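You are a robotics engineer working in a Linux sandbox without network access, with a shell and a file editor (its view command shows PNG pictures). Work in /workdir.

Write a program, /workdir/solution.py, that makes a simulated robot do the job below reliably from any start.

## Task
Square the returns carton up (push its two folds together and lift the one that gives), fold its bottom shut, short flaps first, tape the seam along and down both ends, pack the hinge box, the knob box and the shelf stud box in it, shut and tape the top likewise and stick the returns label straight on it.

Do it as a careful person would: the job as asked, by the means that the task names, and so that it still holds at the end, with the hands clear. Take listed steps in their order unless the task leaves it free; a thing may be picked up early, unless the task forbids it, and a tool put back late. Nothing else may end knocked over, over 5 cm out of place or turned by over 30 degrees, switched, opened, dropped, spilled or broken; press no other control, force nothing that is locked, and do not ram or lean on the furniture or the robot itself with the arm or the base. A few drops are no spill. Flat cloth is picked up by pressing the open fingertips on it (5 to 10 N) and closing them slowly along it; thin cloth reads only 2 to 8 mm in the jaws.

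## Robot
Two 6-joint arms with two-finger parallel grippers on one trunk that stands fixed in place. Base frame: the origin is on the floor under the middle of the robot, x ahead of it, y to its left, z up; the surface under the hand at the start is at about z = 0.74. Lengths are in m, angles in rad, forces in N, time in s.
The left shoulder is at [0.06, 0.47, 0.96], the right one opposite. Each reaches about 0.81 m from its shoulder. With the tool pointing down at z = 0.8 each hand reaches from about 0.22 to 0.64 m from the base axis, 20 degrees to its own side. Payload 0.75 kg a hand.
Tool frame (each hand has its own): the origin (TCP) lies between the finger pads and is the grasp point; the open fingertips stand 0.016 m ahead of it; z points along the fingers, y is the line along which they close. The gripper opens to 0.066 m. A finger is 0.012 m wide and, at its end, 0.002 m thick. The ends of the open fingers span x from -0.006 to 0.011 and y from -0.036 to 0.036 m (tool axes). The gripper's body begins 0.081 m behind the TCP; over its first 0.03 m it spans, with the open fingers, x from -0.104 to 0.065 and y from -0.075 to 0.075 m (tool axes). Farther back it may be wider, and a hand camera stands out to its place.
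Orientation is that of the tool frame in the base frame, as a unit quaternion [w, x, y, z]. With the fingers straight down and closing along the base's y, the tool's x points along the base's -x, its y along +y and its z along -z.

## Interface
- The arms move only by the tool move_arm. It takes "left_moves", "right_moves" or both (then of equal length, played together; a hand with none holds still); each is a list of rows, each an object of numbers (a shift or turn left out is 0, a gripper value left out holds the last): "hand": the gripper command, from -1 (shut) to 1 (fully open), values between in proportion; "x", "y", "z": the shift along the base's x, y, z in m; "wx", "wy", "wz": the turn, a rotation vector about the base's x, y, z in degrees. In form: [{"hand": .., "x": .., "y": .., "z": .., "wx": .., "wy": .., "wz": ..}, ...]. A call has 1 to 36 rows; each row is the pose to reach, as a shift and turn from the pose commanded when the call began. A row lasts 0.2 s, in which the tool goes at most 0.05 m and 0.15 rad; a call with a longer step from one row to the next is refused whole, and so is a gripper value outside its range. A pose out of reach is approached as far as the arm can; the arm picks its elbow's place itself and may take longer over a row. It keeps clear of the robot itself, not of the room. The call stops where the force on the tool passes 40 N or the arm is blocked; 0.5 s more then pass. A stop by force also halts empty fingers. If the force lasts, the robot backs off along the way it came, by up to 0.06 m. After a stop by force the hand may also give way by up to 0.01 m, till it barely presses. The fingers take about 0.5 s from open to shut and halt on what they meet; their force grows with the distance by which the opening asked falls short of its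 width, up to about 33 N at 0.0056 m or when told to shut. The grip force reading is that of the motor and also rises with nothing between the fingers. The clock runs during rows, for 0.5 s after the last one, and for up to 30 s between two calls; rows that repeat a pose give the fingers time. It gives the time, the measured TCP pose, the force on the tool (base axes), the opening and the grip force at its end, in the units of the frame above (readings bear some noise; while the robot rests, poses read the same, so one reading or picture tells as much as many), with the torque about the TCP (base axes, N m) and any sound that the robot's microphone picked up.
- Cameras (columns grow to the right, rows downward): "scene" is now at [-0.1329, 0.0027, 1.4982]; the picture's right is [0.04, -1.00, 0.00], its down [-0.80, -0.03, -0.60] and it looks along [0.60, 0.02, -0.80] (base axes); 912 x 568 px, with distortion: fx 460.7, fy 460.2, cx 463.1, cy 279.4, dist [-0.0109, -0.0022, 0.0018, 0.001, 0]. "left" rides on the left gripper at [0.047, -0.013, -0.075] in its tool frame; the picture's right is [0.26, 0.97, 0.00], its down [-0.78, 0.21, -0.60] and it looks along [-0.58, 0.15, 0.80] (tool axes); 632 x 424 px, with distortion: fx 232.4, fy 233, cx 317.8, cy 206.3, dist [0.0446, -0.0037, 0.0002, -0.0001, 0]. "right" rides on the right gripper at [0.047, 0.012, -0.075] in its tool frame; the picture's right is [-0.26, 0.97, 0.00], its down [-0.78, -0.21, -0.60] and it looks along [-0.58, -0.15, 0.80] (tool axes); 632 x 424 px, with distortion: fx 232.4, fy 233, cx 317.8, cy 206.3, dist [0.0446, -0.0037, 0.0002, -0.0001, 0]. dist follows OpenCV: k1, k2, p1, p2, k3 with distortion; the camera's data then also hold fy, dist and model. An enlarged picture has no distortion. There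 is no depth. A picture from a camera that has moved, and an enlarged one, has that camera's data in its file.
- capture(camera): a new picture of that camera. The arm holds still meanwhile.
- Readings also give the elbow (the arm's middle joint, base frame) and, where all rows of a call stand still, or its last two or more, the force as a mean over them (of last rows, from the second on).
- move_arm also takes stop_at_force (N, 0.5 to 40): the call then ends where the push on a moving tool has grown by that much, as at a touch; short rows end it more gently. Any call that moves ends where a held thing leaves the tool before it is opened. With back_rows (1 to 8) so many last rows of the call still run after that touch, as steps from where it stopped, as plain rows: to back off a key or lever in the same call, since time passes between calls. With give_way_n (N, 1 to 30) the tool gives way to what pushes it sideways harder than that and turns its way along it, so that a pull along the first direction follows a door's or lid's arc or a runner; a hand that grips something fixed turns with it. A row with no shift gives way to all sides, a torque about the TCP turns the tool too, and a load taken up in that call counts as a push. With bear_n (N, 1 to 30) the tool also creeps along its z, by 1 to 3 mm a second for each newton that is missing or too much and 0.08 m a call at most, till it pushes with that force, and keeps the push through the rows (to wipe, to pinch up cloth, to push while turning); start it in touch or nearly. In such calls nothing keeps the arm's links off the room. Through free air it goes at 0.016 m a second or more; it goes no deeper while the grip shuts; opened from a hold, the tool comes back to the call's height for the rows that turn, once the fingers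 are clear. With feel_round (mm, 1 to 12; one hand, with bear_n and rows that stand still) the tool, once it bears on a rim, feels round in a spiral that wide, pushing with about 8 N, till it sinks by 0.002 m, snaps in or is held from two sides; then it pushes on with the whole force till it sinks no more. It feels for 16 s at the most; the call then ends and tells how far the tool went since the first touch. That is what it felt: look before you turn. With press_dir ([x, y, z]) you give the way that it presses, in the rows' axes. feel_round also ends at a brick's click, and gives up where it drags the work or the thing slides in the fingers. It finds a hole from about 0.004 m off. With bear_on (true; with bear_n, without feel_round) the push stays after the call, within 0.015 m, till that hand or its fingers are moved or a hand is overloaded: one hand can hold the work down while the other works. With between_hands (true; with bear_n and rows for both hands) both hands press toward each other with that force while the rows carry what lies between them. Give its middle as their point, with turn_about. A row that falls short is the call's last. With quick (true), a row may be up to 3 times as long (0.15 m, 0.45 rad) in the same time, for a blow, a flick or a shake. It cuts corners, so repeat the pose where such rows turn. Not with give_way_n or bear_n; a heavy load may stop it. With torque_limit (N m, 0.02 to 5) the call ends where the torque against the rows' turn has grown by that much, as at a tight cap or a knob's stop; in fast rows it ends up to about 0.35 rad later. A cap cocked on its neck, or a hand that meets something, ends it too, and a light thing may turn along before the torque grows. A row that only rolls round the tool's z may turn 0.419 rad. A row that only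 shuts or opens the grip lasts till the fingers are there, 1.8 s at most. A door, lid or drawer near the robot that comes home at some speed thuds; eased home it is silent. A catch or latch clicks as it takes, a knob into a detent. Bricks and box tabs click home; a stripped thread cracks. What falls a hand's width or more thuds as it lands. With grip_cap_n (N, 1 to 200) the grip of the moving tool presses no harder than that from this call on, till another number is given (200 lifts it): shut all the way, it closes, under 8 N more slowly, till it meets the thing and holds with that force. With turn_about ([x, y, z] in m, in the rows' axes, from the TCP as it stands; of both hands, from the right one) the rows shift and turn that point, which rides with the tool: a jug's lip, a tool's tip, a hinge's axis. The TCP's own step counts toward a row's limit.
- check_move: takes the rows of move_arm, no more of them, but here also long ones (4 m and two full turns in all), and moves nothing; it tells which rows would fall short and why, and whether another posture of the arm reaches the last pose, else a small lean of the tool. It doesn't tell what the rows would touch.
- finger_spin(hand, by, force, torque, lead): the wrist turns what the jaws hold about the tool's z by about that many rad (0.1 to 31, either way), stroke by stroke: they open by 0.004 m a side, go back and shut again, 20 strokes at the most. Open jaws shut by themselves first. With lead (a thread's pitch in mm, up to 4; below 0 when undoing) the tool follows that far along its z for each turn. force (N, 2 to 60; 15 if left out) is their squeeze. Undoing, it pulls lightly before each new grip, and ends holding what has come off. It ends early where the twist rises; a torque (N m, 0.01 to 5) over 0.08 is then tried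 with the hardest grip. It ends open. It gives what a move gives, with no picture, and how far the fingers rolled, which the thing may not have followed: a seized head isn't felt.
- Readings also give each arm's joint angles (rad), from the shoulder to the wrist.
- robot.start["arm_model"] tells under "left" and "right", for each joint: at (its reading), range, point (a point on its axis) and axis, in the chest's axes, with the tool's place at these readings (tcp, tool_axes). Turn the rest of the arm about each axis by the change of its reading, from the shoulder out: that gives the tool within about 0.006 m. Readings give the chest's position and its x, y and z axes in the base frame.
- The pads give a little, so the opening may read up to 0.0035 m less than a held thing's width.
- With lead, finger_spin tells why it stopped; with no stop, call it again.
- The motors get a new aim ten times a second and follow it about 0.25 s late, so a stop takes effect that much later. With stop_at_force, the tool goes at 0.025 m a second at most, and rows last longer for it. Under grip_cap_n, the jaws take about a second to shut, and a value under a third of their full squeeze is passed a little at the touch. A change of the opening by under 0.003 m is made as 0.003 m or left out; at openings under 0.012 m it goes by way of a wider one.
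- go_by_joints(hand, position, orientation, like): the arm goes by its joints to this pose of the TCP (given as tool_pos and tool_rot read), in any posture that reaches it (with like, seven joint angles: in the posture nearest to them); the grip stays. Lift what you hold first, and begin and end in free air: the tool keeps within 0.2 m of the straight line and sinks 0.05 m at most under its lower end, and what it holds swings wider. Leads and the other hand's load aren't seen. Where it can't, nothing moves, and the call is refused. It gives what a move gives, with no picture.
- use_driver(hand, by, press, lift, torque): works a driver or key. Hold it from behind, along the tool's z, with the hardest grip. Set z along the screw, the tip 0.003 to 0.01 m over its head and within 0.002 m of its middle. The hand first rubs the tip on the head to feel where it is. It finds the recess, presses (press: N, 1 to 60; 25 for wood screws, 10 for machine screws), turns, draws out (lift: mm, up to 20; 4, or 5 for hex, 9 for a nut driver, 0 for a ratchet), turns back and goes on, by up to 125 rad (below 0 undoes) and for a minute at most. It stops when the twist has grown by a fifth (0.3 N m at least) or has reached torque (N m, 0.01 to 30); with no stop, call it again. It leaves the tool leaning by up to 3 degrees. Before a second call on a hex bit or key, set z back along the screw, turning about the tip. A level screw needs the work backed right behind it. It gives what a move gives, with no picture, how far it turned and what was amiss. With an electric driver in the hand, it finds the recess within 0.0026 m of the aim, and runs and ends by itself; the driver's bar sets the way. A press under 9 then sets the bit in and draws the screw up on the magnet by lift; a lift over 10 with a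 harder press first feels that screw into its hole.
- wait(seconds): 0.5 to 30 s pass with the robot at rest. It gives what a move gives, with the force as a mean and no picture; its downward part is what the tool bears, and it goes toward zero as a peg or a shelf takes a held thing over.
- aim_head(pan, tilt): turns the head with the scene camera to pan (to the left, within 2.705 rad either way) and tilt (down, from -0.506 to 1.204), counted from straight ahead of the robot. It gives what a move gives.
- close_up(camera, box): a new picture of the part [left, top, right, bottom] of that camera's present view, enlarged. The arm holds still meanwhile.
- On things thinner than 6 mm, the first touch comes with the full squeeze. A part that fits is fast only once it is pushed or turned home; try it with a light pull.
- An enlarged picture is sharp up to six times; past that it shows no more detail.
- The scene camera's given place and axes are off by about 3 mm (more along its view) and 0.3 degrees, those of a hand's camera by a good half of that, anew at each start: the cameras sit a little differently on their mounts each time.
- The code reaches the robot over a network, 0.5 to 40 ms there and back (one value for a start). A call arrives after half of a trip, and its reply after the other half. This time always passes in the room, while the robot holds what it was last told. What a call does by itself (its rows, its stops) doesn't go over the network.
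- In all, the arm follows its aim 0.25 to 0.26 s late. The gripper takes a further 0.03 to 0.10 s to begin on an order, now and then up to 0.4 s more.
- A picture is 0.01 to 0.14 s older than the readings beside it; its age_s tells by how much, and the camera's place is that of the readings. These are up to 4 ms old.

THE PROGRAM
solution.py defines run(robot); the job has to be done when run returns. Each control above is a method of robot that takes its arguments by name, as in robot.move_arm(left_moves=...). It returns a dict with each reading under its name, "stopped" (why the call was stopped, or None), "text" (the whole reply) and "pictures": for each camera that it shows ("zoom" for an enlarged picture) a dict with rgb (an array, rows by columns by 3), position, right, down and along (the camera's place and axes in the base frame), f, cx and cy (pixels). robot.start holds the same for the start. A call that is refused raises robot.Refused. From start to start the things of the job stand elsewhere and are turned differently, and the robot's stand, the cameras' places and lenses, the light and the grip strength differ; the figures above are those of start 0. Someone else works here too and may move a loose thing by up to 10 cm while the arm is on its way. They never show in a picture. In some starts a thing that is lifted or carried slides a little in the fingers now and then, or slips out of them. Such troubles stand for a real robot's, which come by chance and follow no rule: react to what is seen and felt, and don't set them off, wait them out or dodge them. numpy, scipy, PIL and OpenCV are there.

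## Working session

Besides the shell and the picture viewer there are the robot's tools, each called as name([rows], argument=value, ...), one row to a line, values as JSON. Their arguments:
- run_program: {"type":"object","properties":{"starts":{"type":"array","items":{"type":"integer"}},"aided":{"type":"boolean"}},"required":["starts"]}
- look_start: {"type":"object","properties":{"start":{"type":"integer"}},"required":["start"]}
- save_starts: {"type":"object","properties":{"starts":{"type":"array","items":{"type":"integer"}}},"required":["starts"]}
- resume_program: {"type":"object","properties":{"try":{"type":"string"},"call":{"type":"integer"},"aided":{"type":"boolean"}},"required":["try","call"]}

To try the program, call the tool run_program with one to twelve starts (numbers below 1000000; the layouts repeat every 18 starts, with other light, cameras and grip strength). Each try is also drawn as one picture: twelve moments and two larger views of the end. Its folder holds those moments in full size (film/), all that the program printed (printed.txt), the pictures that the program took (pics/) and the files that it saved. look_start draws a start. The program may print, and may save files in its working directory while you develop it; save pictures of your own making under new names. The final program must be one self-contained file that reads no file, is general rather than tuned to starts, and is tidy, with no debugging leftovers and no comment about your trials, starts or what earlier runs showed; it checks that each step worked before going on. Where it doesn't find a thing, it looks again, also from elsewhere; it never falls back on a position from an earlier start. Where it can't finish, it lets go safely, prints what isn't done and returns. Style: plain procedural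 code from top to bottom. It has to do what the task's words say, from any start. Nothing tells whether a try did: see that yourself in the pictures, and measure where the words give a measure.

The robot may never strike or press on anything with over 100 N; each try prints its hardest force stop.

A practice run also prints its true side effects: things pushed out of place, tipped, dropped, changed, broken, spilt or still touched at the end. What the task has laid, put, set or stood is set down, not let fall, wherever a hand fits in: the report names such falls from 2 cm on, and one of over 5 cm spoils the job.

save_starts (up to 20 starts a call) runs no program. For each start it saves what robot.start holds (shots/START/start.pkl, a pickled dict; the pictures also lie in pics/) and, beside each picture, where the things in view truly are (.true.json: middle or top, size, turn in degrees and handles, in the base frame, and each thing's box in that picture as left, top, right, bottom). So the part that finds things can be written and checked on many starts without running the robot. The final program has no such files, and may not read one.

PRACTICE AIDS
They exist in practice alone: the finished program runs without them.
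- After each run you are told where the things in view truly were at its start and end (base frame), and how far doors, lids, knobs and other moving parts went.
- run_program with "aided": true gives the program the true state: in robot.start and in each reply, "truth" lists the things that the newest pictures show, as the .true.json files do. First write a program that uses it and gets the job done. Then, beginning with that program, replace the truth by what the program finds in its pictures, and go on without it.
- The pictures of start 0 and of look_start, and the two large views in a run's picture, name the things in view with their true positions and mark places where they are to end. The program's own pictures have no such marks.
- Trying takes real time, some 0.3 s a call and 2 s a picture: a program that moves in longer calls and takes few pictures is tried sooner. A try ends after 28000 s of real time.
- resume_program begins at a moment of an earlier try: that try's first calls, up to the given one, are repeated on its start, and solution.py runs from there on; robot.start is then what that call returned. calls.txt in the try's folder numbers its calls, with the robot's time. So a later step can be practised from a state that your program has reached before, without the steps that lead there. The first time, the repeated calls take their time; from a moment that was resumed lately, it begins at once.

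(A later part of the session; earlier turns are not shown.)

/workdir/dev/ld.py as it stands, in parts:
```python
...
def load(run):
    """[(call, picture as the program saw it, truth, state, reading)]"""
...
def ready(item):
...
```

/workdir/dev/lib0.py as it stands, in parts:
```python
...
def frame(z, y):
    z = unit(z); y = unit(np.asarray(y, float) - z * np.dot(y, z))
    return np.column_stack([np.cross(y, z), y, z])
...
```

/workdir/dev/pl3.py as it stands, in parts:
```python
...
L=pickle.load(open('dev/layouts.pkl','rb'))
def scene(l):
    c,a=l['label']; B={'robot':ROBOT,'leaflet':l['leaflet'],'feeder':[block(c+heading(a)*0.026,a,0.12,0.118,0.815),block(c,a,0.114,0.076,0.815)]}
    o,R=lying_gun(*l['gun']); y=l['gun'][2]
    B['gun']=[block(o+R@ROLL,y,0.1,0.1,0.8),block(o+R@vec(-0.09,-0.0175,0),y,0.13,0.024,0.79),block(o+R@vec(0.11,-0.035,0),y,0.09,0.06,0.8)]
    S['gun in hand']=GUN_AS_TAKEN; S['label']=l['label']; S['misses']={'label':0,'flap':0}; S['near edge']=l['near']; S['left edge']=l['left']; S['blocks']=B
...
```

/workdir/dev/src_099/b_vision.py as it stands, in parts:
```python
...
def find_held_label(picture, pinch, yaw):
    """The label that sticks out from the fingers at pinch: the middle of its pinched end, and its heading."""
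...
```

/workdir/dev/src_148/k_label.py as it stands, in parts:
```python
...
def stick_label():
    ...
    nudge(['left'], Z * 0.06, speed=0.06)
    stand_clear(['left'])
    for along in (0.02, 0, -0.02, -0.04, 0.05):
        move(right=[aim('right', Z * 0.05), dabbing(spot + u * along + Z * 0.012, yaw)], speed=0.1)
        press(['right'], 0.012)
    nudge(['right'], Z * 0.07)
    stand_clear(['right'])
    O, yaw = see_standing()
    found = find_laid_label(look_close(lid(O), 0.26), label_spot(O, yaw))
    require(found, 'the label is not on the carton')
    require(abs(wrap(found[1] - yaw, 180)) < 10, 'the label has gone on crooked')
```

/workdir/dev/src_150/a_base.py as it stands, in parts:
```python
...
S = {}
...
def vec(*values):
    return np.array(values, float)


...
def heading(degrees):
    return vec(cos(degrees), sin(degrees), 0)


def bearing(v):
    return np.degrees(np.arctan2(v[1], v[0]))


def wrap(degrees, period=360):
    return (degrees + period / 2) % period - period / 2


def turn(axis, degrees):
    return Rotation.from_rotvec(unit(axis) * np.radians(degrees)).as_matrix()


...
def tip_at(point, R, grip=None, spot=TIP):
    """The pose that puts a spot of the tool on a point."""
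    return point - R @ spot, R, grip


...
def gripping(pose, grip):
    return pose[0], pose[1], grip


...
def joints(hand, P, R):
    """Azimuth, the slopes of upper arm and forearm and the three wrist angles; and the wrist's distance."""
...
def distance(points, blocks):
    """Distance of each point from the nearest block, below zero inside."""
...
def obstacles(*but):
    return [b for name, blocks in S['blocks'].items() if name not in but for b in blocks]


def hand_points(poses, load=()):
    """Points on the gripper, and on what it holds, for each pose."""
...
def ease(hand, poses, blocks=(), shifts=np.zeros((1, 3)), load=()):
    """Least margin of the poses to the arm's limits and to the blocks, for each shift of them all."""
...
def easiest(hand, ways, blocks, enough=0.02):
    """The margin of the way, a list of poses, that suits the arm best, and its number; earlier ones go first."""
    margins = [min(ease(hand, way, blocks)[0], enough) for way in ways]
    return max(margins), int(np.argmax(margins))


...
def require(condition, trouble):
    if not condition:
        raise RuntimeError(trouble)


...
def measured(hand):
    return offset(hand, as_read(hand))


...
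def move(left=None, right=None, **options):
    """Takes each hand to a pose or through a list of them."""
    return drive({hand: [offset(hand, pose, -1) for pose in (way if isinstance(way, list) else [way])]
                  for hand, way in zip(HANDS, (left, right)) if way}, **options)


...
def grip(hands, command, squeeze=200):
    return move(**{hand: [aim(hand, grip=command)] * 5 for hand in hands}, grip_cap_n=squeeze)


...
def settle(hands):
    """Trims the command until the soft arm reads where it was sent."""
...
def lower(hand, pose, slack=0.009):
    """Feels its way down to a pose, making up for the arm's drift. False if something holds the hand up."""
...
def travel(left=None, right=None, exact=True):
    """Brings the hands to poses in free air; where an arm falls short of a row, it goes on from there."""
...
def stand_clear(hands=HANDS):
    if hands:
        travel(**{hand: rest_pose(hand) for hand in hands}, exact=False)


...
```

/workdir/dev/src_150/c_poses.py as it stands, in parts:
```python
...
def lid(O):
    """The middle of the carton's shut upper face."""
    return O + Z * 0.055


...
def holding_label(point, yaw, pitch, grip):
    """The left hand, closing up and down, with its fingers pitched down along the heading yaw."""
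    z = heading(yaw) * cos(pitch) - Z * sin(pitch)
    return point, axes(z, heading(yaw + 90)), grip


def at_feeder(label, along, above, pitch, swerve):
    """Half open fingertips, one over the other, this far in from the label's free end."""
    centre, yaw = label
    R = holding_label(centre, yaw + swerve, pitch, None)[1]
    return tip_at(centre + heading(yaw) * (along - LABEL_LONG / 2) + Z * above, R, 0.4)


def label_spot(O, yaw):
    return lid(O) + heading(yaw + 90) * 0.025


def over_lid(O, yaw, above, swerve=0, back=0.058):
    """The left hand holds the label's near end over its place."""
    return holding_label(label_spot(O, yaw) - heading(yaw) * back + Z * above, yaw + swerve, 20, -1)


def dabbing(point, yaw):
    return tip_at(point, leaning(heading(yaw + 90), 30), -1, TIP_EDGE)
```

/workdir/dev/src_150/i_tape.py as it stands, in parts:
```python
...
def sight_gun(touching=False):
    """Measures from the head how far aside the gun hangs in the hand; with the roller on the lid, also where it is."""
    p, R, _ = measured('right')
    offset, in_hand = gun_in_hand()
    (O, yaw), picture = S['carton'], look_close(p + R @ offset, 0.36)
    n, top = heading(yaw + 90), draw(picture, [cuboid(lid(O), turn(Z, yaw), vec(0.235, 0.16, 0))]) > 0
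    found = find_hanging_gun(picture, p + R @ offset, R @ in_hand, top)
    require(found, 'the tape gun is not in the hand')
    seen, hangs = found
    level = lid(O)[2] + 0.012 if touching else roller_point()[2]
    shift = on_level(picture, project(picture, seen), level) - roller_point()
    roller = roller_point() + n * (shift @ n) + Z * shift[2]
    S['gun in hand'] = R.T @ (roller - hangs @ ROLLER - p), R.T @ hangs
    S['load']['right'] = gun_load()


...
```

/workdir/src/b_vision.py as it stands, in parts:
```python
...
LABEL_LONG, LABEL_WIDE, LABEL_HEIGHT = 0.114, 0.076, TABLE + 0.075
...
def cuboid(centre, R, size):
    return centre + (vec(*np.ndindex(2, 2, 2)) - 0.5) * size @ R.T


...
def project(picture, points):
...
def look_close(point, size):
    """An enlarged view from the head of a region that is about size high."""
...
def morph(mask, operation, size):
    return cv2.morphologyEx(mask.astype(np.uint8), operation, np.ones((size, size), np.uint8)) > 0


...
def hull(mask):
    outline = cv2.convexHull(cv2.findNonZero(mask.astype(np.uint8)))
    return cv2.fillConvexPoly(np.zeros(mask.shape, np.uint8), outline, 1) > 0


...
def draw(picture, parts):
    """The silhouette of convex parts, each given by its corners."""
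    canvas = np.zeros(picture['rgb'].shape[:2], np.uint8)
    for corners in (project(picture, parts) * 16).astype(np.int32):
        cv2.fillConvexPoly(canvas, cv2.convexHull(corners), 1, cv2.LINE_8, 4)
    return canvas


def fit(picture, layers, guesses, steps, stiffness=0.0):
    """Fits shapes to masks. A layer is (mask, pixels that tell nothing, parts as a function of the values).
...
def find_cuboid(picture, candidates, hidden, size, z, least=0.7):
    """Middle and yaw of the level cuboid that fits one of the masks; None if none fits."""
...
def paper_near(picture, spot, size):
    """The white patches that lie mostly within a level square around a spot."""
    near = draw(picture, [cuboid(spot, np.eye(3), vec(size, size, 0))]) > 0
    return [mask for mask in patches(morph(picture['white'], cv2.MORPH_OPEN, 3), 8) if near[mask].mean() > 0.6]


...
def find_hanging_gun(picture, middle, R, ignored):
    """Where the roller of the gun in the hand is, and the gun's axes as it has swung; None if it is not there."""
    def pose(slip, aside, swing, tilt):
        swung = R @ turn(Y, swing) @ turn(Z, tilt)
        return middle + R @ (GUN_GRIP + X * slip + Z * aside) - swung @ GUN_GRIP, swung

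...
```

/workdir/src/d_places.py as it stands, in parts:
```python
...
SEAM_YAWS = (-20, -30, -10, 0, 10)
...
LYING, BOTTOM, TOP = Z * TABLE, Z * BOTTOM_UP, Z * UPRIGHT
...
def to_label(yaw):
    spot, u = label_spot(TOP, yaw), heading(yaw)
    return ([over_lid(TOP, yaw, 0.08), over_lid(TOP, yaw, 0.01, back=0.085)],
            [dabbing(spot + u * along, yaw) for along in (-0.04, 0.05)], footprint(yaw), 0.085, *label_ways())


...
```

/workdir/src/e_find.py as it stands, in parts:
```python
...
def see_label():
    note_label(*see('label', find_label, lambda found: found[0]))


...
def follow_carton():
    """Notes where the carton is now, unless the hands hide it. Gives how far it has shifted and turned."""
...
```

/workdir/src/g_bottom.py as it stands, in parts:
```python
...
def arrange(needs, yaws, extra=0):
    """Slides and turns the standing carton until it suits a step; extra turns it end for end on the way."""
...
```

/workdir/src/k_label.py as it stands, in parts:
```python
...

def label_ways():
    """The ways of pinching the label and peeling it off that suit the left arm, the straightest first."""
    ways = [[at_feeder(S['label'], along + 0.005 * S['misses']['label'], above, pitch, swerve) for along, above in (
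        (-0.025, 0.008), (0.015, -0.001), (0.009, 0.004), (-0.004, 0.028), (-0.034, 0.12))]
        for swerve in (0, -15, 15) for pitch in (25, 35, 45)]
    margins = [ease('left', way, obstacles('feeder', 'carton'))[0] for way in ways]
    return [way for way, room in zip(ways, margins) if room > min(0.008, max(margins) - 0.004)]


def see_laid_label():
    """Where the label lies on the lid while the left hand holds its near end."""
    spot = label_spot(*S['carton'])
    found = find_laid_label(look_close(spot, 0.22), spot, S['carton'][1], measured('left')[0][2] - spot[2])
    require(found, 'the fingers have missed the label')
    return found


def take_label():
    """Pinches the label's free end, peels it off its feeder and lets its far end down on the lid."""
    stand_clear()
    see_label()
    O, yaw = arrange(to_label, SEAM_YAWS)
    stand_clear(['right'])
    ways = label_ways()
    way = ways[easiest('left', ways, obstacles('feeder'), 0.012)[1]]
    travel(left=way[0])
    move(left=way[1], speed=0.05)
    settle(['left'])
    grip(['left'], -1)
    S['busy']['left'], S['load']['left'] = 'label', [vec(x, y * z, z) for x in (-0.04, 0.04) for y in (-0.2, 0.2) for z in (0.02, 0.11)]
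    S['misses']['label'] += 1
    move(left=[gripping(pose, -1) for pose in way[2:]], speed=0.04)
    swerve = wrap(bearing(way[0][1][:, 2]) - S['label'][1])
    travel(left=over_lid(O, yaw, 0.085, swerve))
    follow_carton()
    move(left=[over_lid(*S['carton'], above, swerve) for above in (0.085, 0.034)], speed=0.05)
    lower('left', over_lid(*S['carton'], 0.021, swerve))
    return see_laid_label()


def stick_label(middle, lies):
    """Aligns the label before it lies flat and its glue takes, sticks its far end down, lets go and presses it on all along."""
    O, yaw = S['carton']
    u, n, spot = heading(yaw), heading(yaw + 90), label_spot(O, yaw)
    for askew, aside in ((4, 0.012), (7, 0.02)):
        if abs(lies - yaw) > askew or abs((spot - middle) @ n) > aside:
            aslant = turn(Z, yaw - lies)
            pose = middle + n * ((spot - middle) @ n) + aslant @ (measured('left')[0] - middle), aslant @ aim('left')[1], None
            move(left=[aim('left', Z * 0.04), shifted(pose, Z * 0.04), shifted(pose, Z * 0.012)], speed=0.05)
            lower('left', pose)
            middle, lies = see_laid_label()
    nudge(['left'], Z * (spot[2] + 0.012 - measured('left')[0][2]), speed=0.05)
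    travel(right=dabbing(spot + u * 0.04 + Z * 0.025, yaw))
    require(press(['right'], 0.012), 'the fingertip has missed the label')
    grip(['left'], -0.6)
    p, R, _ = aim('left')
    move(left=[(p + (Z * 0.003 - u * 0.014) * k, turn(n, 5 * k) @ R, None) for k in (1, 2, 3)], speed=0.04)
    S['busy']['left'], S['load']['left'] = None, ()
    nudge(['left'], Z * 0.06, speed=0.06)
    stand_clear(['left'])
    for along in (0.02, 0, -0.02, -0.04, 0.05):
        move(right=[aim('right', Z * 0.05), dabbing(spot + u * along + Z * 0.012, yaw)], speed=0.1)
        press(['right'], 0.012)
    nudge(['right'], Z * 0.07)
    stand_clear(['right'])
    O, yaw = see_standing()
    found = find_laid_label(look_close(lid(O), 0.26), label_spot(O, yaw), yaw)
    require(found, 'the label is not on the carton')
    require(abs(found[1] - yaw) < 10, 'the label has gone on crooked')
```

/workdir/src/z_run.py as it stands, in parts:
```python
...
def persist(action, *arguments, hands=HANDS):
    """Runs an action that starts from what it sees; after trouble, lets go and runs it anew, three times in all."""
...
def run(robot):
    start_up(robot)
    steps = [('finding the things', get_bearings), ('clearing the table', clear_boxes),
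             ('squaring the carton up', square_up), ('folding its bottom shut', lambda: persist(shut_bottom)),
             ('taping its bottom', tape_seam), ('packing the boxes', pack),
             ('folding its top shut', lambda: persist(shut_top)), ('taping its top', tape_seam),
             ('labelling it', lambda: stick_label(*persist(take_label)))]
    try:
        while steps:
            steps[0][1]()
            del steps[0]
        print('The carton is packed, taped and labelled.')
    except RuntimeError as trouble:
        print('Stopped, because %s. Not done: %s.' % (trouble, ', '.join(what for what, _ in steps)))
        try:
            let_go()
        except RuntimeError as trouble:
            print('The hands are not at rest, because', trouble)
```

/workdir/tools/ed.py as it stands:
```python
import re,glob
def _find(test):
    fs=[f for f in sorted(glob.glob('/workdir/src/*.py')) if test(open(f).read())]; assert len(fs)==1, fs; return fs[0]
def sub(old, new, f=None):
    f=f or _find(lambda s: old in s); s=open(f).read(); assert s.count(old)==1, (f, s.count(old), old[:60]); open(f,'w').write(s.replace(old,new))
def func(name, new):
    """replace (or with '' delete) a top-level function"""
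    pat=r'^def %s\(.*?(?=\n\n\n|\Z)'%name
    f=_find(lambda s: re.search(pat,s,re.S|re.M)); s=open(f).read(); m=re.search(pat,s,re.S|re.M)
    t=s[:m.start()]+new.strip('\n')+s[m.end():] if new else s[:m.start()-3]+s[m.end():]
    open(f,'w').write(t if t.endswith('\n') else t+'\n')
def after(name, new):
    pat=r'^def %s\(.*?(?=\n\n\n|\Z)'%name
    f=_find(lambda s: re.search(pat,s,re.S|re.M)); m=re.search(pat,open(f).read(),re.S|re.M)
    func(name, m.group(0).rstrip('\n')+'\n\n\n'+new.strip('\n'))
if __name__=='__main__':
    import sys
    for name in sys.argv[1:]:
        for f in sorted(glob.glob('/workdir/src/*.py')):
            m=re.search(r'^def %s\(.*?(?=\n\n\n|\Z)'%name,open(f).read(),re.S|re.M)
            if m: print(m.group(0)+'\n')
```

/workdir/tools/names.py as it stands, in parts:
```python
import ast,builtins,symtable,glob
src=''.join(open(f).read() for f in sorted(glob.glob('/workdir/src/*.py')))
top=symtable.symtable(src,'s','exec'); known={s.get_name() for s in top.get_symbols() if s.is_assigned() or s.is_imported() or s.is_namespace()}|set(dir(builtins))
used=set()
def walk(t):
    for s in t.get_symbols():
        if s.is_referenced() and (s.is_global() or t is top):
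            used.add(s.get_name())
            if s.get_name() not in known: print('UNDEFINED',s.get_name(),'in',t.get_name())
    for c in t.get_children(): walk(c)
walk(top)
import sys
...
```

View /workdir/m.png

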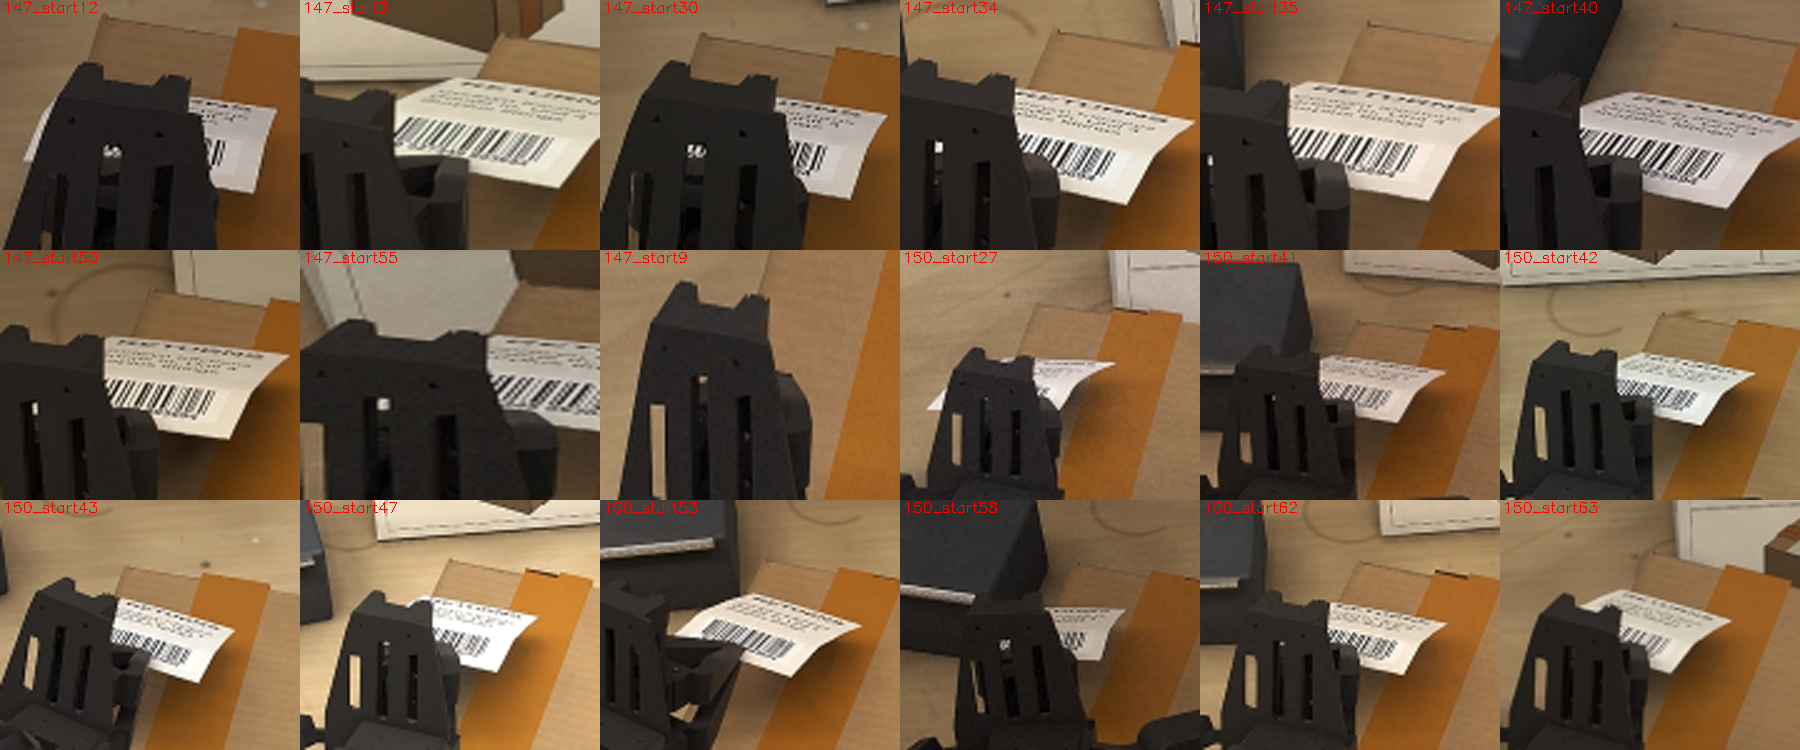

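```bash
cd /workdir && cat dev/why.py; cat > dev/lb4.py <<'P'
exec(open('dev/pl3.py').read().split("if __name__")[0])
for k in range(18):
    scene(L[k]); c,a=S['label']; s='%2d %s %4.0f |'%(k,c[:2],a)
    for flip in (0,1):
      for pitch in (15,25,35,45,55,62):
        way=[at_feeder(S['label'], along, above, pitch, 0) for along, above in ((-0.025, 0.008), (0.015, -0.001), (0.009, 0.004), (-0.004, 0.028), (-0.034, 0.12))]
        if flip: way=[(p,R@turn(Z,180),g) for p,R,g in way]
        s+=' %3.0f'%(1000*ease('left',way,obstacles('feeder'))[0])
      s+=' |'
    way=[at_feeder(S['label'], along, above, 45, 0) for along, above in ((-0.025, 0.008), (0.015, -0.001), (-0.034, 0.12))]
    q,r=joints('left',np.array([w[0] for w in way]),np.array([w[1] for w in way]))
    print(s,r.round(2),q[1,3:].round(1),'clear %.0f'%(1000*distance(hand_points(way),obstacles('feeder')).min()))
P
python3 dev/lb4.py
```

```text
def why(hand,poses,blocks=(),load=()):
    P=np.array([p[0] for p in poses]); q,reach=joints(hand,P,np.array([p[1] for p in poses]))
    m=np.array([UPPER+FORE-0.003-reach,reach-0.2,0.15*(3-np.abs(q[:,3])),0.15*(3-np.abs(q[:,5])),0.15*(2.17-q[:,4]),0.15*(q[:,4]-0.15),0.15*(1.21+BEND-q[:,1])])
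    N=['far','near','q4','q6','q5hi','q5lo','q2']; pts=hand_points(poses,load)
    for i in range(len(poses)):
        j=m[:,i].argmin(); d=[distance(pts[i],[b]) for b in blocks]; k=int(np.argmin([x.min() for x in d])) if d else 0
        print(hand,i,N[j],'%.0f'%(m[j,i]*1000),('block %d pt %d %.0f'%(k,d[k].argmin(),d[k].min()*1000)) if d else '')
 0 [0.523 0.204]  -27 |  -6  -4   1  -2  -9  19 |  -6  -4   1  -2  -9  19 | [0.3  0.34 0.32] [ 2.8  0.2 -1.3] clear 126
 1 [0.401 0.241]   26 |  -8  -2  -3  16  32  40 |  -4  -2  -3  16  26   7 | [0.36 0.36 0.38] [ 1.1  0.9 -0.8] clear 16
 2 [0.602 0.258]   24 |  40  40  40  40  40  40 |  40  40  23 -11 -18  -0 | [0.45 0.47 0.46] [ 1.1  0.8 -0.3] clear 192
 3 [0.451 0.263]   15 |  -2  27  38  40  40  40 |   5  35  38  25 -14 -17 | [0.31 0.33 0.34] [ 1.3  0.7 -0.7] clear 46
 4 [0.605 0.189]  -16 |  40  40  20   8  23  40 |  40  40  20 -17  23  40 | [0.39 0.42 0.4 ] [ 1.5  0.2 -0.1] clear 188
 5 [0.585 0.174]   -7 |  40  40  40  37  40  40 |  40  40  16  -5  28  40 | [0.4  0.43 0.41] [ 1.4  0.4 -0.2] clear 173
 6 [0.557 0.31 ]   -5 |  35  40  33  19  11  27 |  35  40  33  19   0  27 | [0.3  0.34 0.32] [ 2.1  0.3 -0.8] clear 147
 7 [0.66  0.116]   24 | -19  -9  -5 -14 -16 -27 | -19 -11 -20 -14 -16 -27 | [0.59 0.6  0.6 ] [0.8 1.3 0.2] clear 223
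 8 [0.574 0.117]   -1 |  40  40  40  40  40  40 |  40  40   8 -11   9  40 | [0.45 0.47 0.46] [ 1.1  0.6 -0.1] clear 165
 9 [0.365 0.119]   36 | -18 -22  -7   5  25  39 | -18 -22  -7   5  25  37 | [0.5  0.49 0.52] [ 0.8  1.3 -0.7] clear 5
10 [0.47  0.125]    0 |   5  35  40  40  40  40 |   5  35  38  -3 -18  -4 | [0.39 0.41 0.4 ] [ 1.2  0.7 -0.4] clear 64
11 [0.587 0.115]   11 |  38  40  40  40  40  40 |  38  36   3 -12  -7  19 | [0.5  0.52 0.51] [ 1.   0.8 -0.1] clear 148
12 [0.578 0.049]   10 |  18  27  34  36  27  16 |  18  16 -12 -19   1  16 | [0.54 0.56 0.56] [0.9 1.  0. ] clear 168
13 [0.47  0.125]    0 |   5  35  40  40  40  40 |   5  35  38  -3 -18  -4 | [0.39 0.41 0.4 ] [ 1.2  0.7 -0.4] clear 64
14 [0.47  0.175]    0 |   5  35  40  40  40  40 |   5  35  40  -1 -13  -6 | [0.34 0.37 0.36] [ 1.4  0.6 -0.6] clear 64
15 [0.54  0.332]   10 |  24  40  40  40  39  40 |  24  40  40 -18 -16  20 | [0.31 0.34 0.33] [ 1.7  0.5 -0.7] clear 130
16 [0.535 0.127]   -8 |  20  40  40  40  40  40 |  20  40  22  -2   3  40 | [0.39 0.42 0.41] [ 1.3  0.5 -0.3] clear 125
17 [0.635 0.173]    2 |  40  40  40  40  40  40 |  40  40  -3 -18  30  40 | [0.46 0.49 0.47] [1.1 0.6 0. ] clear 197
```

```bash
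cd /workdir && python3 tools/ed.py paper_near draw; cat > dev/lb5.py <<'P'
exec(open('/workdir/dev/ld.py').read())
D=pickle.load(open('dev/lb3.pkl','rb')); load('150_start58')
def held(pose,aside,deep,askew,droop):
    p,R,_=pose; A=R@turn(Y,askew); c=A[:,0]
    steps=[turn(c,droop*k)@A[:,2]*LABEL_LONG/6 for k in SH]
    line=p+A@(aside,0,-deep)+np.cumsum([0*Z]+steps,axis=0)
    return np.array([[q+c*s*LABEL_WIDE/2 for q in line[i:i+2] for s in (-1,1)] for i in range(6)])
tiles=[]
for SH in ((0,0.45,0.75,0.92,1,1),(0.2,0.6,0.85,0.95,1,1)):
  E=[]
  for run,it in D:
    p=ready(it); pose=measured('left'); t=it[2]['returns label']
    paper=paper_near(p,pose[0]+pose[1][:,2]*0.04,0.1)
    if not paper: print(run,'none'); continue
    mask=hull(np.any(paper,axis=0))&~p['card']&~p['wood']&~p['orange']; dark=morph(p['dark'],cv2.MORPH_OPEN,7); dark=morph(dark,cv2.MORPH_DILATE,3)
    v,m=fit(p,[(mask&~dark,dark,lambda *v:held(pose,*v))],[(0,0,0,18),(0,0,12,18),(0,0,-12,18)],(0.005,0.005,6,5),vec(0,0,0,0.004))
    P=held(pose,*v); c=P[3,1]-P[3,0]; e=wrap(bearing(c)-90-t['yaw']-90); E.append(e)
    print(run,'%.2f'%m,np.round(v*(1000,1000,1,1)),'err %.1f'%e,np.round((P[3,:2].mean(0)-t['centre'])*1000)) if SH[0]==0 else 0
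  print(np.median(E),np.percentile(np.abs(E),[50,90]))
P
python3 dev/lb5.py
```

```text
def paper_near(picture, spot, size):
    """The white patches that lie mostly within a level square around a spot."""
    near = draw(picture, [cuboid(spot, np.eye(3), vec(size, size, 0))]) > 0
    return [mask for mask in patches(morph(picture['white'], cv2.MORPH_OPEN, 3), 8) if near[mask].mean() > 0.6]

def draw(picture, parts):
    """The silhouette of convex parts, each given by its corners."""
    canvas = np.zeros(picture['rgb'].shape[:2], np.uint8)
    for corners in (project(picture, parts) * 16).astype(np.int32):
        cv2.fillConvexPoly(canvas, cv2.convexHull(corners), 1, cv2.LINE_8, 4)
    return canvas

138_start10 0.98 [ 2. -0.  3. 17.] err -0.1 [ 1. -1.  8.]
138_start11 0.98 [ 2. -6.  3. 15.] err 0.9 [4. 0. 2.]
138_start13 0.98 [ 4. -7.  1. 15.] err 1.1 [8. 2. 0.]
138_start15 0.98 [ 2. -3.  1. 17.] err 0.3 [2. 2. 3.]
138_start2 0.99 [ 1.  0.  0. 17.] err 0.5 [-0. -0.  6.]
138_start4 0.99 [ 4. -6. -2. 17.] err 0.8 [-1. -1.  3.]
138_start6 0.86 [ 3.  1. -1. 16.] err -2.6 [7. 1. 6.]
138_start7 0.98 [-2.  7. 17. 16.] err 1.3 [ 6. -5.  7.]
142_start2 0.99 [ 2.  1.  1. 15.] err 0.6 [-2. -0.  4.]
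142_start32 0.98 [ 1. -7.  3. 16.] err 1.3 [5. 1. 2.]
142_start35 0.98 [ 2. -3. 11. 15.] err 1.0 [ 1. -1.  3.]
142_start36 0.99 [ 1. -3. 11. 16.] err 0.5 [-1. -2.  5.]
142_start37 0.90 [-3. -3. 18. 15.] err 18.2 [ 3. 16.  6.]
142_start8 0.99 [ 1. -4.  2. 15.] err 1.0 [ 7. -2.  3.]
147_start12 0.97 [  3. -11.   2.  16.] err -0.3 [ 5. -4. -1.]
147_start3 none
147_start30 0.98 [ 4. -9.  1. 16.] err -0.6 [ 5. -4. -0.]
147_start34 0.98 [ 4. -3.  1. 16.] err 1.0 [ 5. -4.  4.]
147_start35 0.98 [ 6. -7.  2. 16.] err 0.6 [5. 1. 1.]
147_start40 0.97 [ 2. -1. -0. 17.] err 1.4 [-1. -1.  6.]
147_start50 0.97 [ 4. -9.  4. 15.] err 1.2 [4. 3. 1.]
147_start55 0.98 [-0. -1. 18. 14.] err 16.8 [ 3. 18.  6.]
147_start9 none
150_start27 0.75 [ 18. -14.   8.  23.] err 8.7 [15.  2.  1.]
150_start41 0.97 [ 3. -2.  3. 16.] err 2.1 [5. 6. 3.]
150_start42 0.96 [-1. -1.  3. 16.] err 1.8 [8. 1. 5.]
150_start43 0.96 [ 1. -3. 12. 15.] err 0.7 [ 8. -5.  4.]
150_start47 0.84 [-4. -2. 14. 15.] err 11.4 [2. 3. 2.]
150_start53 0.97 [ 1. -6. 12. 17.] err 3.2 [3. 0. 1.]
150_start58 0.99 [ 7. -6. -1. 16.] err 1.7 [-0. -0.  5.]
150_start62 0.97 [ 2. -7.  4. 18.] err 0.5 [ 9. -4.  2.]
150_start63 0.97 [15. -2. -1. 16.] err 1.1 [3. 1. 2.]
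0.9945928199023513 [1.043 8.973]
147_start3 none
147_start9 none
1.4525035860231412 [ 1.509 15.383]
```

```bash
cd /workdir && cat > dev/lb5.py <<'P'
exec(open('/workdir/dev/ld.py').read())
D=pickle.load(open('dev/lb3.pkl','rb')); load('150_start58')
def held(pose,aside,deep,askew,droop):
    p,R,_=pose; A=R@turn(Y,askew); c=A[:,0]
    steps=[turn(c,droop*k)@A[:,2]*LABEL_LONG/6 for k in (0,0.45,0.75,0.92,1,1)]
    line=p+A@(aside,0,-deep)+np.cumsum([0*Z]+steps,axis=0)
    return np.array([[q+c*s*LABEL_WIDE/2 for q in line[i:i+2] for s in (-1,1)] for i in range(6)])
tiles=[];E=[]
for run,it in D:
    p=ready(it); pose=measured('left'); t=it[2]['returns label']; O,yaw=S['carton']
    top=draw(p,[cuboid(lid(O),turn(Z,yaw),vec(0.21,0.14,0))])>0
    hand=morph(morph(p['dark']|(p['rgb'].mean(2)<0.3*np.exp(S['scene wood']).mean()),cv2.MORPH_OPEN,7),cv2.MORPH_DILATE,3)
    paper=morph(p['white']&top,cv2.MORPH_OPEN,3)
    if paper.sum()<60: print(run,'none'); continue
    mask=hull(paper)&~p['card']&~p['wood']&~hand
    v,m=fit(p,[(mask,hand|~top&~(p['wood']|p['card']),lambda *v:held(pose,*v))],[(0,-0.003,0,16),(0,0,12,16),(0,0,-12,16)],(0.005,0.005,6,5),vec(0.001,0.001,0.001,0.01))
    P=held(pose,*v); c=P[3,1]-P[3,0]; e=wrap(bearing(c)-90-t['yaw']-90); E.append(e)
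    if abs(e)>2.5 or m<0.93:
        print(run,'%.2f'%m,np.round(v*(1000,1000,1,1)),'err %.1f'%e,np.round((P[3,:2].mean(0)-t['centre'])*1000))
        im=p['rgb'][...,::-1].copy(); im[mask]=im[mask]//2+(0,100,0); im[hand]=im[hand]//2+(80,0,0); d=draw(p,P); im[(d>0)&~morph(d>0,cv2.MORPH_ERODE,3)]=(0,0,255)
        c=project(p,P[1].mean(0)).astype(int); tiles.append(cv2.resize(im[max(c[1]-50,0):c[1]+50,c[0]-70:c[0]+70],(420,300),interpolation=0))
print(np.median(E),np.percentile(np.abs(E),[50,90])); cv2.imwrite('m.png',np.hstack(tiles[:4]))
P
python3 dev/lb5.py
```

```text
138_start15 0.99 [-8. -6. -5. 19.] err -4.5 [ -2. -13.   1.]
138_start2 0.99 [ 2. -1. -4. 18.] err -3.9 [-0. -4.  6.]
138_start6 none
142_start37 0.99 [ 1. -4.  4. 14.] err 5.8 [3. 6. 5.]
147_start55 1.00 [ 1. -6.  4. 16.] err 3.2 [5. 4. 3.]
147_start9 none
150_start27 0.77 [ 14. -16.  13.  23.] err 13.5 [16.  5.  1.]
150_start53 0.97 [ 2. -5. 12. 16.] err 3.0 [3. 0. 2.]
1.0634029220172323 [1.219 3.957]
```

View /workdir/m.png

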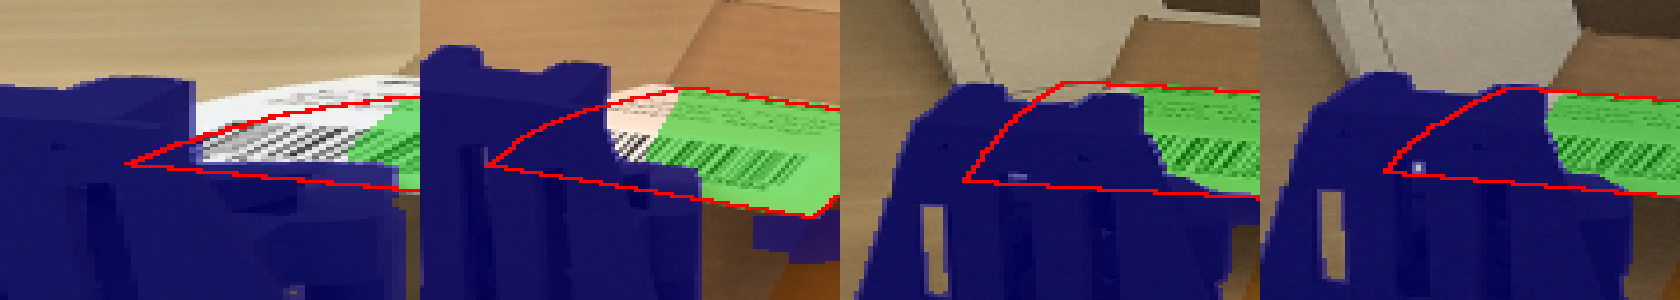

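```bash
cd /workdir && diff -rq src dev/src_150 | wc -l && PYTHONPATH=tools python3 - <<'P'
from ed import *
func('find_laid_label','''def find_held_label(picture, pose, top):
    """The near end and the axes, in the tool's frame, of the label that droops from the fingers in front of the carton's top."""
    p, R, _ = pose

    def strip(aside, out, askew, droop):
        A = R @ turn(Y, askew)
        steps = [turn(A[:, 0], droop * share) @ A[:, 2] * LABEL_LONG / 6 for share in (0, 0.45, 0.75, 0.92, 1, 1)]
        line = p + A @ (aside, 0, out) + np.cumsum([0 * Z] + steps, axis=0)
        return np.array([[point + A[:, 0] * side * LABEL_WIDE for point in line[i:i + 2] for side in (-0.5, 0.5)] for i in range(6)])

    hand = morph(morph(picture['dark'], cv2.MORPH_OPEN, 11), cv2.MORPH_DILATE, 3)
    paper, brown = morph(picture['white'] & top, cv2.MORPH_OPEN, 3), picture['card'] | picture['wood'] | picture['orange']
    if paper.sum() > 0.15 * draw(picture, strip(0, 0, 0, 16)).sum():
        (aside, out, askew, _), _ = fit(picture, [(hull(paper) & ~brown & ~hand, hand | ~top & ~brown, strip)],
                                        [(0, 0.003, askew, 16) for askew in (0, 12, -12)], (0.005, 0.005, 6, 5), vec(1, 1, 1, 10) * 0.001)
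        return turn(Y, askew) @ (aside, 0, out), turn(Y, askew)


def find_laid_label(picture, spot):
    """Middle and heading of the label that lies on the carton around a spot."""
    paper = paper_near(picture, spot, 0.16)
    return find_cuboid(picture, paper and [np.any(paper, axis=0)] + paper, picture['dark'], vec(LABEL_LONG, LABEL_WIDE, 0), spot[2])
''')
func('over_lid','''def over_lid(O, yaw, above, held=(0 * Z, np.eye(3))):
    """The left hand holds the label's near end over its place; held is that end and its axes in the tool's frame."""
    end, R, _ = holding_label(label_spot(O, yaw) - heading(yaw) * 0.056 + Z * above, yaw, 20, -1)
    return tip_at(end, R @ held[1].T, -1, held[0])


def showing_label(O, yaw):
    """The left hand holds the label where the head sees it, past the fingers, in front of the lid."""
    return holding_label(lid(O) + vec(-0.095, 0.03, 0.09), yaw - 15, 20, -1)
''')
sub("[over_lid(TOP, yaw, 0.08), over_lid(TOP, yaw, 0.01, back=0.085)]","[showing_label(TOP, yaw), over_lid(TOP - u * 0.028, yaw, 0.01)]")
func('label_ways','''def label_ways():
    """The ways of pinching the label and peeling it off that suit the left arm; askew only if none is straight."""
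    for swerves in ([0], [0, -8, 8, -15, 15]):
        ways = [[at_feeder(S['label'], along + 0.005 * S['misses']['label'], above, pitch, swerve) for along, above in (
            (-0.025, 0.008), (0.015, -0.001), (0.009, 0.004), (-0.004, 0.028), (-0.034, 0.12))]
            for swerve in swerves for pitch in (25, 35, 45, 52, 17)]
        margins = [ease('left', way, obstacles('feeder', 'carton'))[0] for way in ways]
        if max(margins) > 0.012:
            break
    return [way for way, room in zip(ways, margins) if room > min(0.018, max(margins) - 0.004)]
''')
func('see_laid_label','')
func('take_label','''def take_label():
    """Pinches the label's free end, peels it off its feeder and sees how it sits in the fingers."""
    stand_clear()
    see_label()
    O, yaw = arrange(to_label, SEAM_YAWS)
    stand_clear(['right'])
    ways = label_ways()
    way = ways[easiest('left', ways, obstacles('feeder'), 0.015)[1]]
    travel(left=way[0])
    move(left=way[1], speed=0.05)
    settle(['left'])
    grip(['left'], -1)
    S['busy']['left'], S['load']['left'] = 'label', [vec(x, y * z, z) for x in (-0.04, 0.04) for y in (-0.2, 0.2) for z in (0.02, 0.11)]
    S['misses']['label'] += 1
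    move(left=[gripping(pose, -1) for pose in way[2:]], speed=0.04)
    travel(left=showing_label(O, yaw))
    follow_carton()
    pose = measured('left')
    picture = look_close(pose[0] + pose[1][:, 2] * 0.05, 0.24)
    held = find_held_label(picture, pose, lid_in_view(picture, 0.21, 0.14))
    require(held, 'the fingers have missed the label')
    return held
''')
sub('''def stick_label(middle, lies):
    """Aligns the label before it lies flat and its glue takes, sticks its far end down, lets go and presses it on all along."""''','''def stick_label(held):
    """Lets the label down straight, as its glue takes at the first touch; sticks its far end, lets go and presses it on all along."""''')
s=open('src/k_label.py').read()
a=s.index("    for askew, aside in ((4, 0.012)"); b=s.index("    travel(right=dabbing(")
s=s[:a]+"""    move(left=over_lid(O, yaw, 0.085, held), speed=0.08)
    settle(['left'])
    move(left=over_lid(O, yaw, 0.034, held), speed=0.05)
    lower('left', over_lid(O, yaw, 0.012, held))
"""+s[b:]
s=s.replace("label_spot(O, yaw), yaw)\n    require(found,","label_spot(O, yaw))\n    require(found,").replace("abs(found[1] - yaw) < 10","abs(wrap(found[1] - yaw, 180)) < 10")
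open('src/k_label.py','w').write(s)
sub("stick_label(*persist(take_label))","stick_label(persist(take_label))")
sub("""    n, top = heading(yaw + 90), draw(picture, [cuboid(lid(O), turn(Z, yaw), vec(0.235, 0.16, 0))]) > 0
    found = find_hanging_gun(picture, p + R @ offset, R @ in_hand, top)
""","""    n, found = heading(yaw + 90), find_hanging_gun(picture, p + R @ offset, R @ in_hand, lid_in_view(picture, 0.235, 0.16))
""")
after('follow_carton','''def lid_in_view(picture, length, width):
    O, yaw = S['carton']
    return draw(picture, [cuboid(lid(O), turn(Z, yaw), vec(length, width, 0))]) > 0
''')
P
cat src/k_label.py | sed -n '/def stick_label/,$p'; for s in 58 63 43 53 42; do grep "MARK" runs/150_start$s/log.txt | tail -4 | cut -c1-40 | tr '\n' ';'; echo; done; python3 dev/pl3.py | sed 's/ sq.* T / T /'
```

```text
7
def stick_label(held):
    """Lets the label down straight, as its glue takes at the first touch; sticks its far end, lets go and presses it on all along."""
    O, yaw = S['carton']
    u, n, spot = heading(yaw), heading(yaw + 90), label_spot(O, yaw)
    move(left=over_lid(O, yaw, 0.085, held), speed=0.08)
    settle(['left'])
    move(left=over_lid(O, yaw, 0.034, held), speed=0.05)
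    lower('left', over_lid(O, yaw, 0.012, held))
    travel(right=dabbing(spot + u * 0.04 + Z * 0.025, yaw))
    require(press(['right'], 0.012), 'the fingertip has missed the label')
    grip(['left'], -0.6)
    p, R, _ = aim('left')
    move(left=[(p + (Z * 0.003 - u * 0.014) * k, turn(n, 5 * k) @ R, None) for k in (1, 2, 3)], speed=0.04)
    S['busy']['left'], S['load']['left'] = None, ()
    nudge(['left'], Z * 0.06, speed=0.06)
    stand_clear(['left'])
    for along in (0.02, 0, -0.02, -0.04, 0.05):
        move(right=[aim('right', Z * 0.05), dabbing(spot + u * along + Z * 0.012, yaw)], speed=0.1)
        press(['right'], 0.012)
    nudge(['right'], Z * 0.07)
    stand_clear(['right'])
    O, yaw = see_standing()
    found = find_laid_label(look_close(lid(O), 0.26), label_spot(O, yaw))
    require(found, 'the label is not on the carton')
    require(abs(wrap(found[1] - yaw, 180)) < 10, 'the label has gone on crooked')
MARK 1351 arrange t=1491 real=2386 O[0.4;MARK 1354 tape_seam t=1496 real=2391  ;MARK 1357 arrange t=1497 real=2393  ;MARK 1373 take_label t=1520 real=2422 O[;
MARK 1597 tape_seam t=1780 real=2751  ;MARK 1656 arrange t=1833 real=2827 O[ 0.;MARK 1672 take_label t=1858 real=2858 O[;MARK 1727 stick_label t=1916 real=2956  ;
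MARK 1613 tape_seam t=1828 real=2736  ;MARK 1631 arrange t=1846 real=2759 O[ 0.;MARK 1646 take_label t=1870 real=2784 O[;MARK 1707 stick_label t=1932 real=2876  ;
MARK 1385 tape_seam t=1511 real=2423  ;MARK 1388 arrange t=1512 real=2425  ;MARK 1404 take_label t=1535 real=2456 O[;MARK 1475 stick_label t=1606 real=2565  ;
MARK 1296 tape_seam t=1425 real=2370  ;MARK 1299 arrange t=1426 real=2373  ;MARK 1315 take_label t=1449 real=2399 O[;MARK 1394 stick_label t=1524 real=2525  ;
 0 T 43, -1,-20:33 L 43, -1,-20:40 2.9s
 1 T 40,  0,-20:28 L 42,  0,-20:30 2.6s
 2 T 44,  0,-20:38 L 44,  0,-20:40 2.6s
 3 T 39,  1,-20:30 L 42,  1,-20:34 2.5s
 4 T 44,  0,-20:38 L 44,  0,-20:40 2.6s
 5 T 43,  0,-20:33 L 43,  0,-20:31 2.6s
 6 T 44,  0,-20:38 L 44,  0,-20:40 2.6s
 7 T 44,  0,-20:25 L 44, -7,-20:25 2.7s
 8 T 42, -4,-20:30 L 42, -4,-20:29 2.6s
 9 T 34,-11,-30: 6 L 38,-11,-30: 8 2.6s
10 T 40, -9,-20:30 L 42, -9,-20:30 2.5s
11 T 42, -3,-20:30 L 42, -8,-20:32 2.5s
12 T 40, -9,-20:30 L 42,-14,-20:27 2.7s
13 T 40, -9,-20:30 L 42, -9,-20:30 2.7s
14 T 41, -5,-20:30 L 42, -5,-20:32 2.7s
15 T 44,  0,-20:38 L 44,  0,-20:40 2.5s
16 T 41, -7,-20:30 L 42, -7,-20:34 2.6s
17 T 44,  0,-20:38 L 44,  0,-20:31 2.6s
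```

```bash
cd /workdir && cat b.sh && ls src && wc -l src/* && ./b.sh && python3 tools/names.py u
```

```text
#!/bin/bash
# b.sh [-r rundir call] 'plan code'  : dev build (src + harness);  b.sh final : the real program
cd /workdir
if [ "$1" = "final" ]; then cat src/*.py > solution.py; python3 -m py_compile solution.py && echo built final; exit; fi
python3 - "$@" <<'P'
import sys,pickle,base64,zlib,glob
a=sys.argv[1:]; B=0; ST=[]
while a and a[0]=='-r':
    st=pickle.load(open(sorted(glob.glob('runs/%s*'%a[1]))[0]+'/states.pkl','rb'))[int(a[2])]; d=pickle.loads(st); r=d['reading']
    d.setdefault('misses',{'flap':0,'label':0}); st=pickle.dumps(d)
    if 'drawings' not in d:
        d['drawings']=pickle.load(open('dev/drawings.pkl','rb'))[int(a[1].split('start')[1])]; st=pickle.dumps(d)
    ST.append((int(a[2]),[float(v) for v in list(r['left_tool_pos'])+list(r['right_tool_pos'])+[r['t']/1000]],base64.b64encode(zlib.compress(st)).decode())); a=a[3:]
trace='get_bearings hang_gun shift_box drag_flat push_folds stand_up make_square lay_short_flaps sink_short_flaps arrange fold_short fold_long take_gun put_gun_back tape_seam turn_over spread_flaps pack_box take_label stick_label'
src=''.join(open(f).read() for f in sorted(glob.glob('src/*.py')))
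open('solution.py','w').write(src+'\n_BASE = %d; _STATE = %r; _PLAN = %r; _TRACE = %r\n'%(B,ST,a[0] if a else '',trace)+open('dev/harness.py').read())
P
python3 -c "exec(open('solution.py').read())" && python3 tools/names.py && echo built
a_base.py
b_vision.py
c_poses.py
d_places.py
e_find.py
f_boxes.py
g_bottom.py
h_tape.py
i_tape.py
j_pack.py
k_label.py
z_run.py
   496 src/a_base.py
   432 src/b_vision.py
   278 src/c_poses.py
   114 src/d_places.py
   208 src/e_find.py
   165 src/f_boxes.py
   333 src/g_bottom.py
   105 src/h_tape.py
   155 src/i_tape.py
    42 src/j_pack.py
    65 src/k_label.py
    97 src/z_run.py
  2490 total
built
unused: ['run']
```

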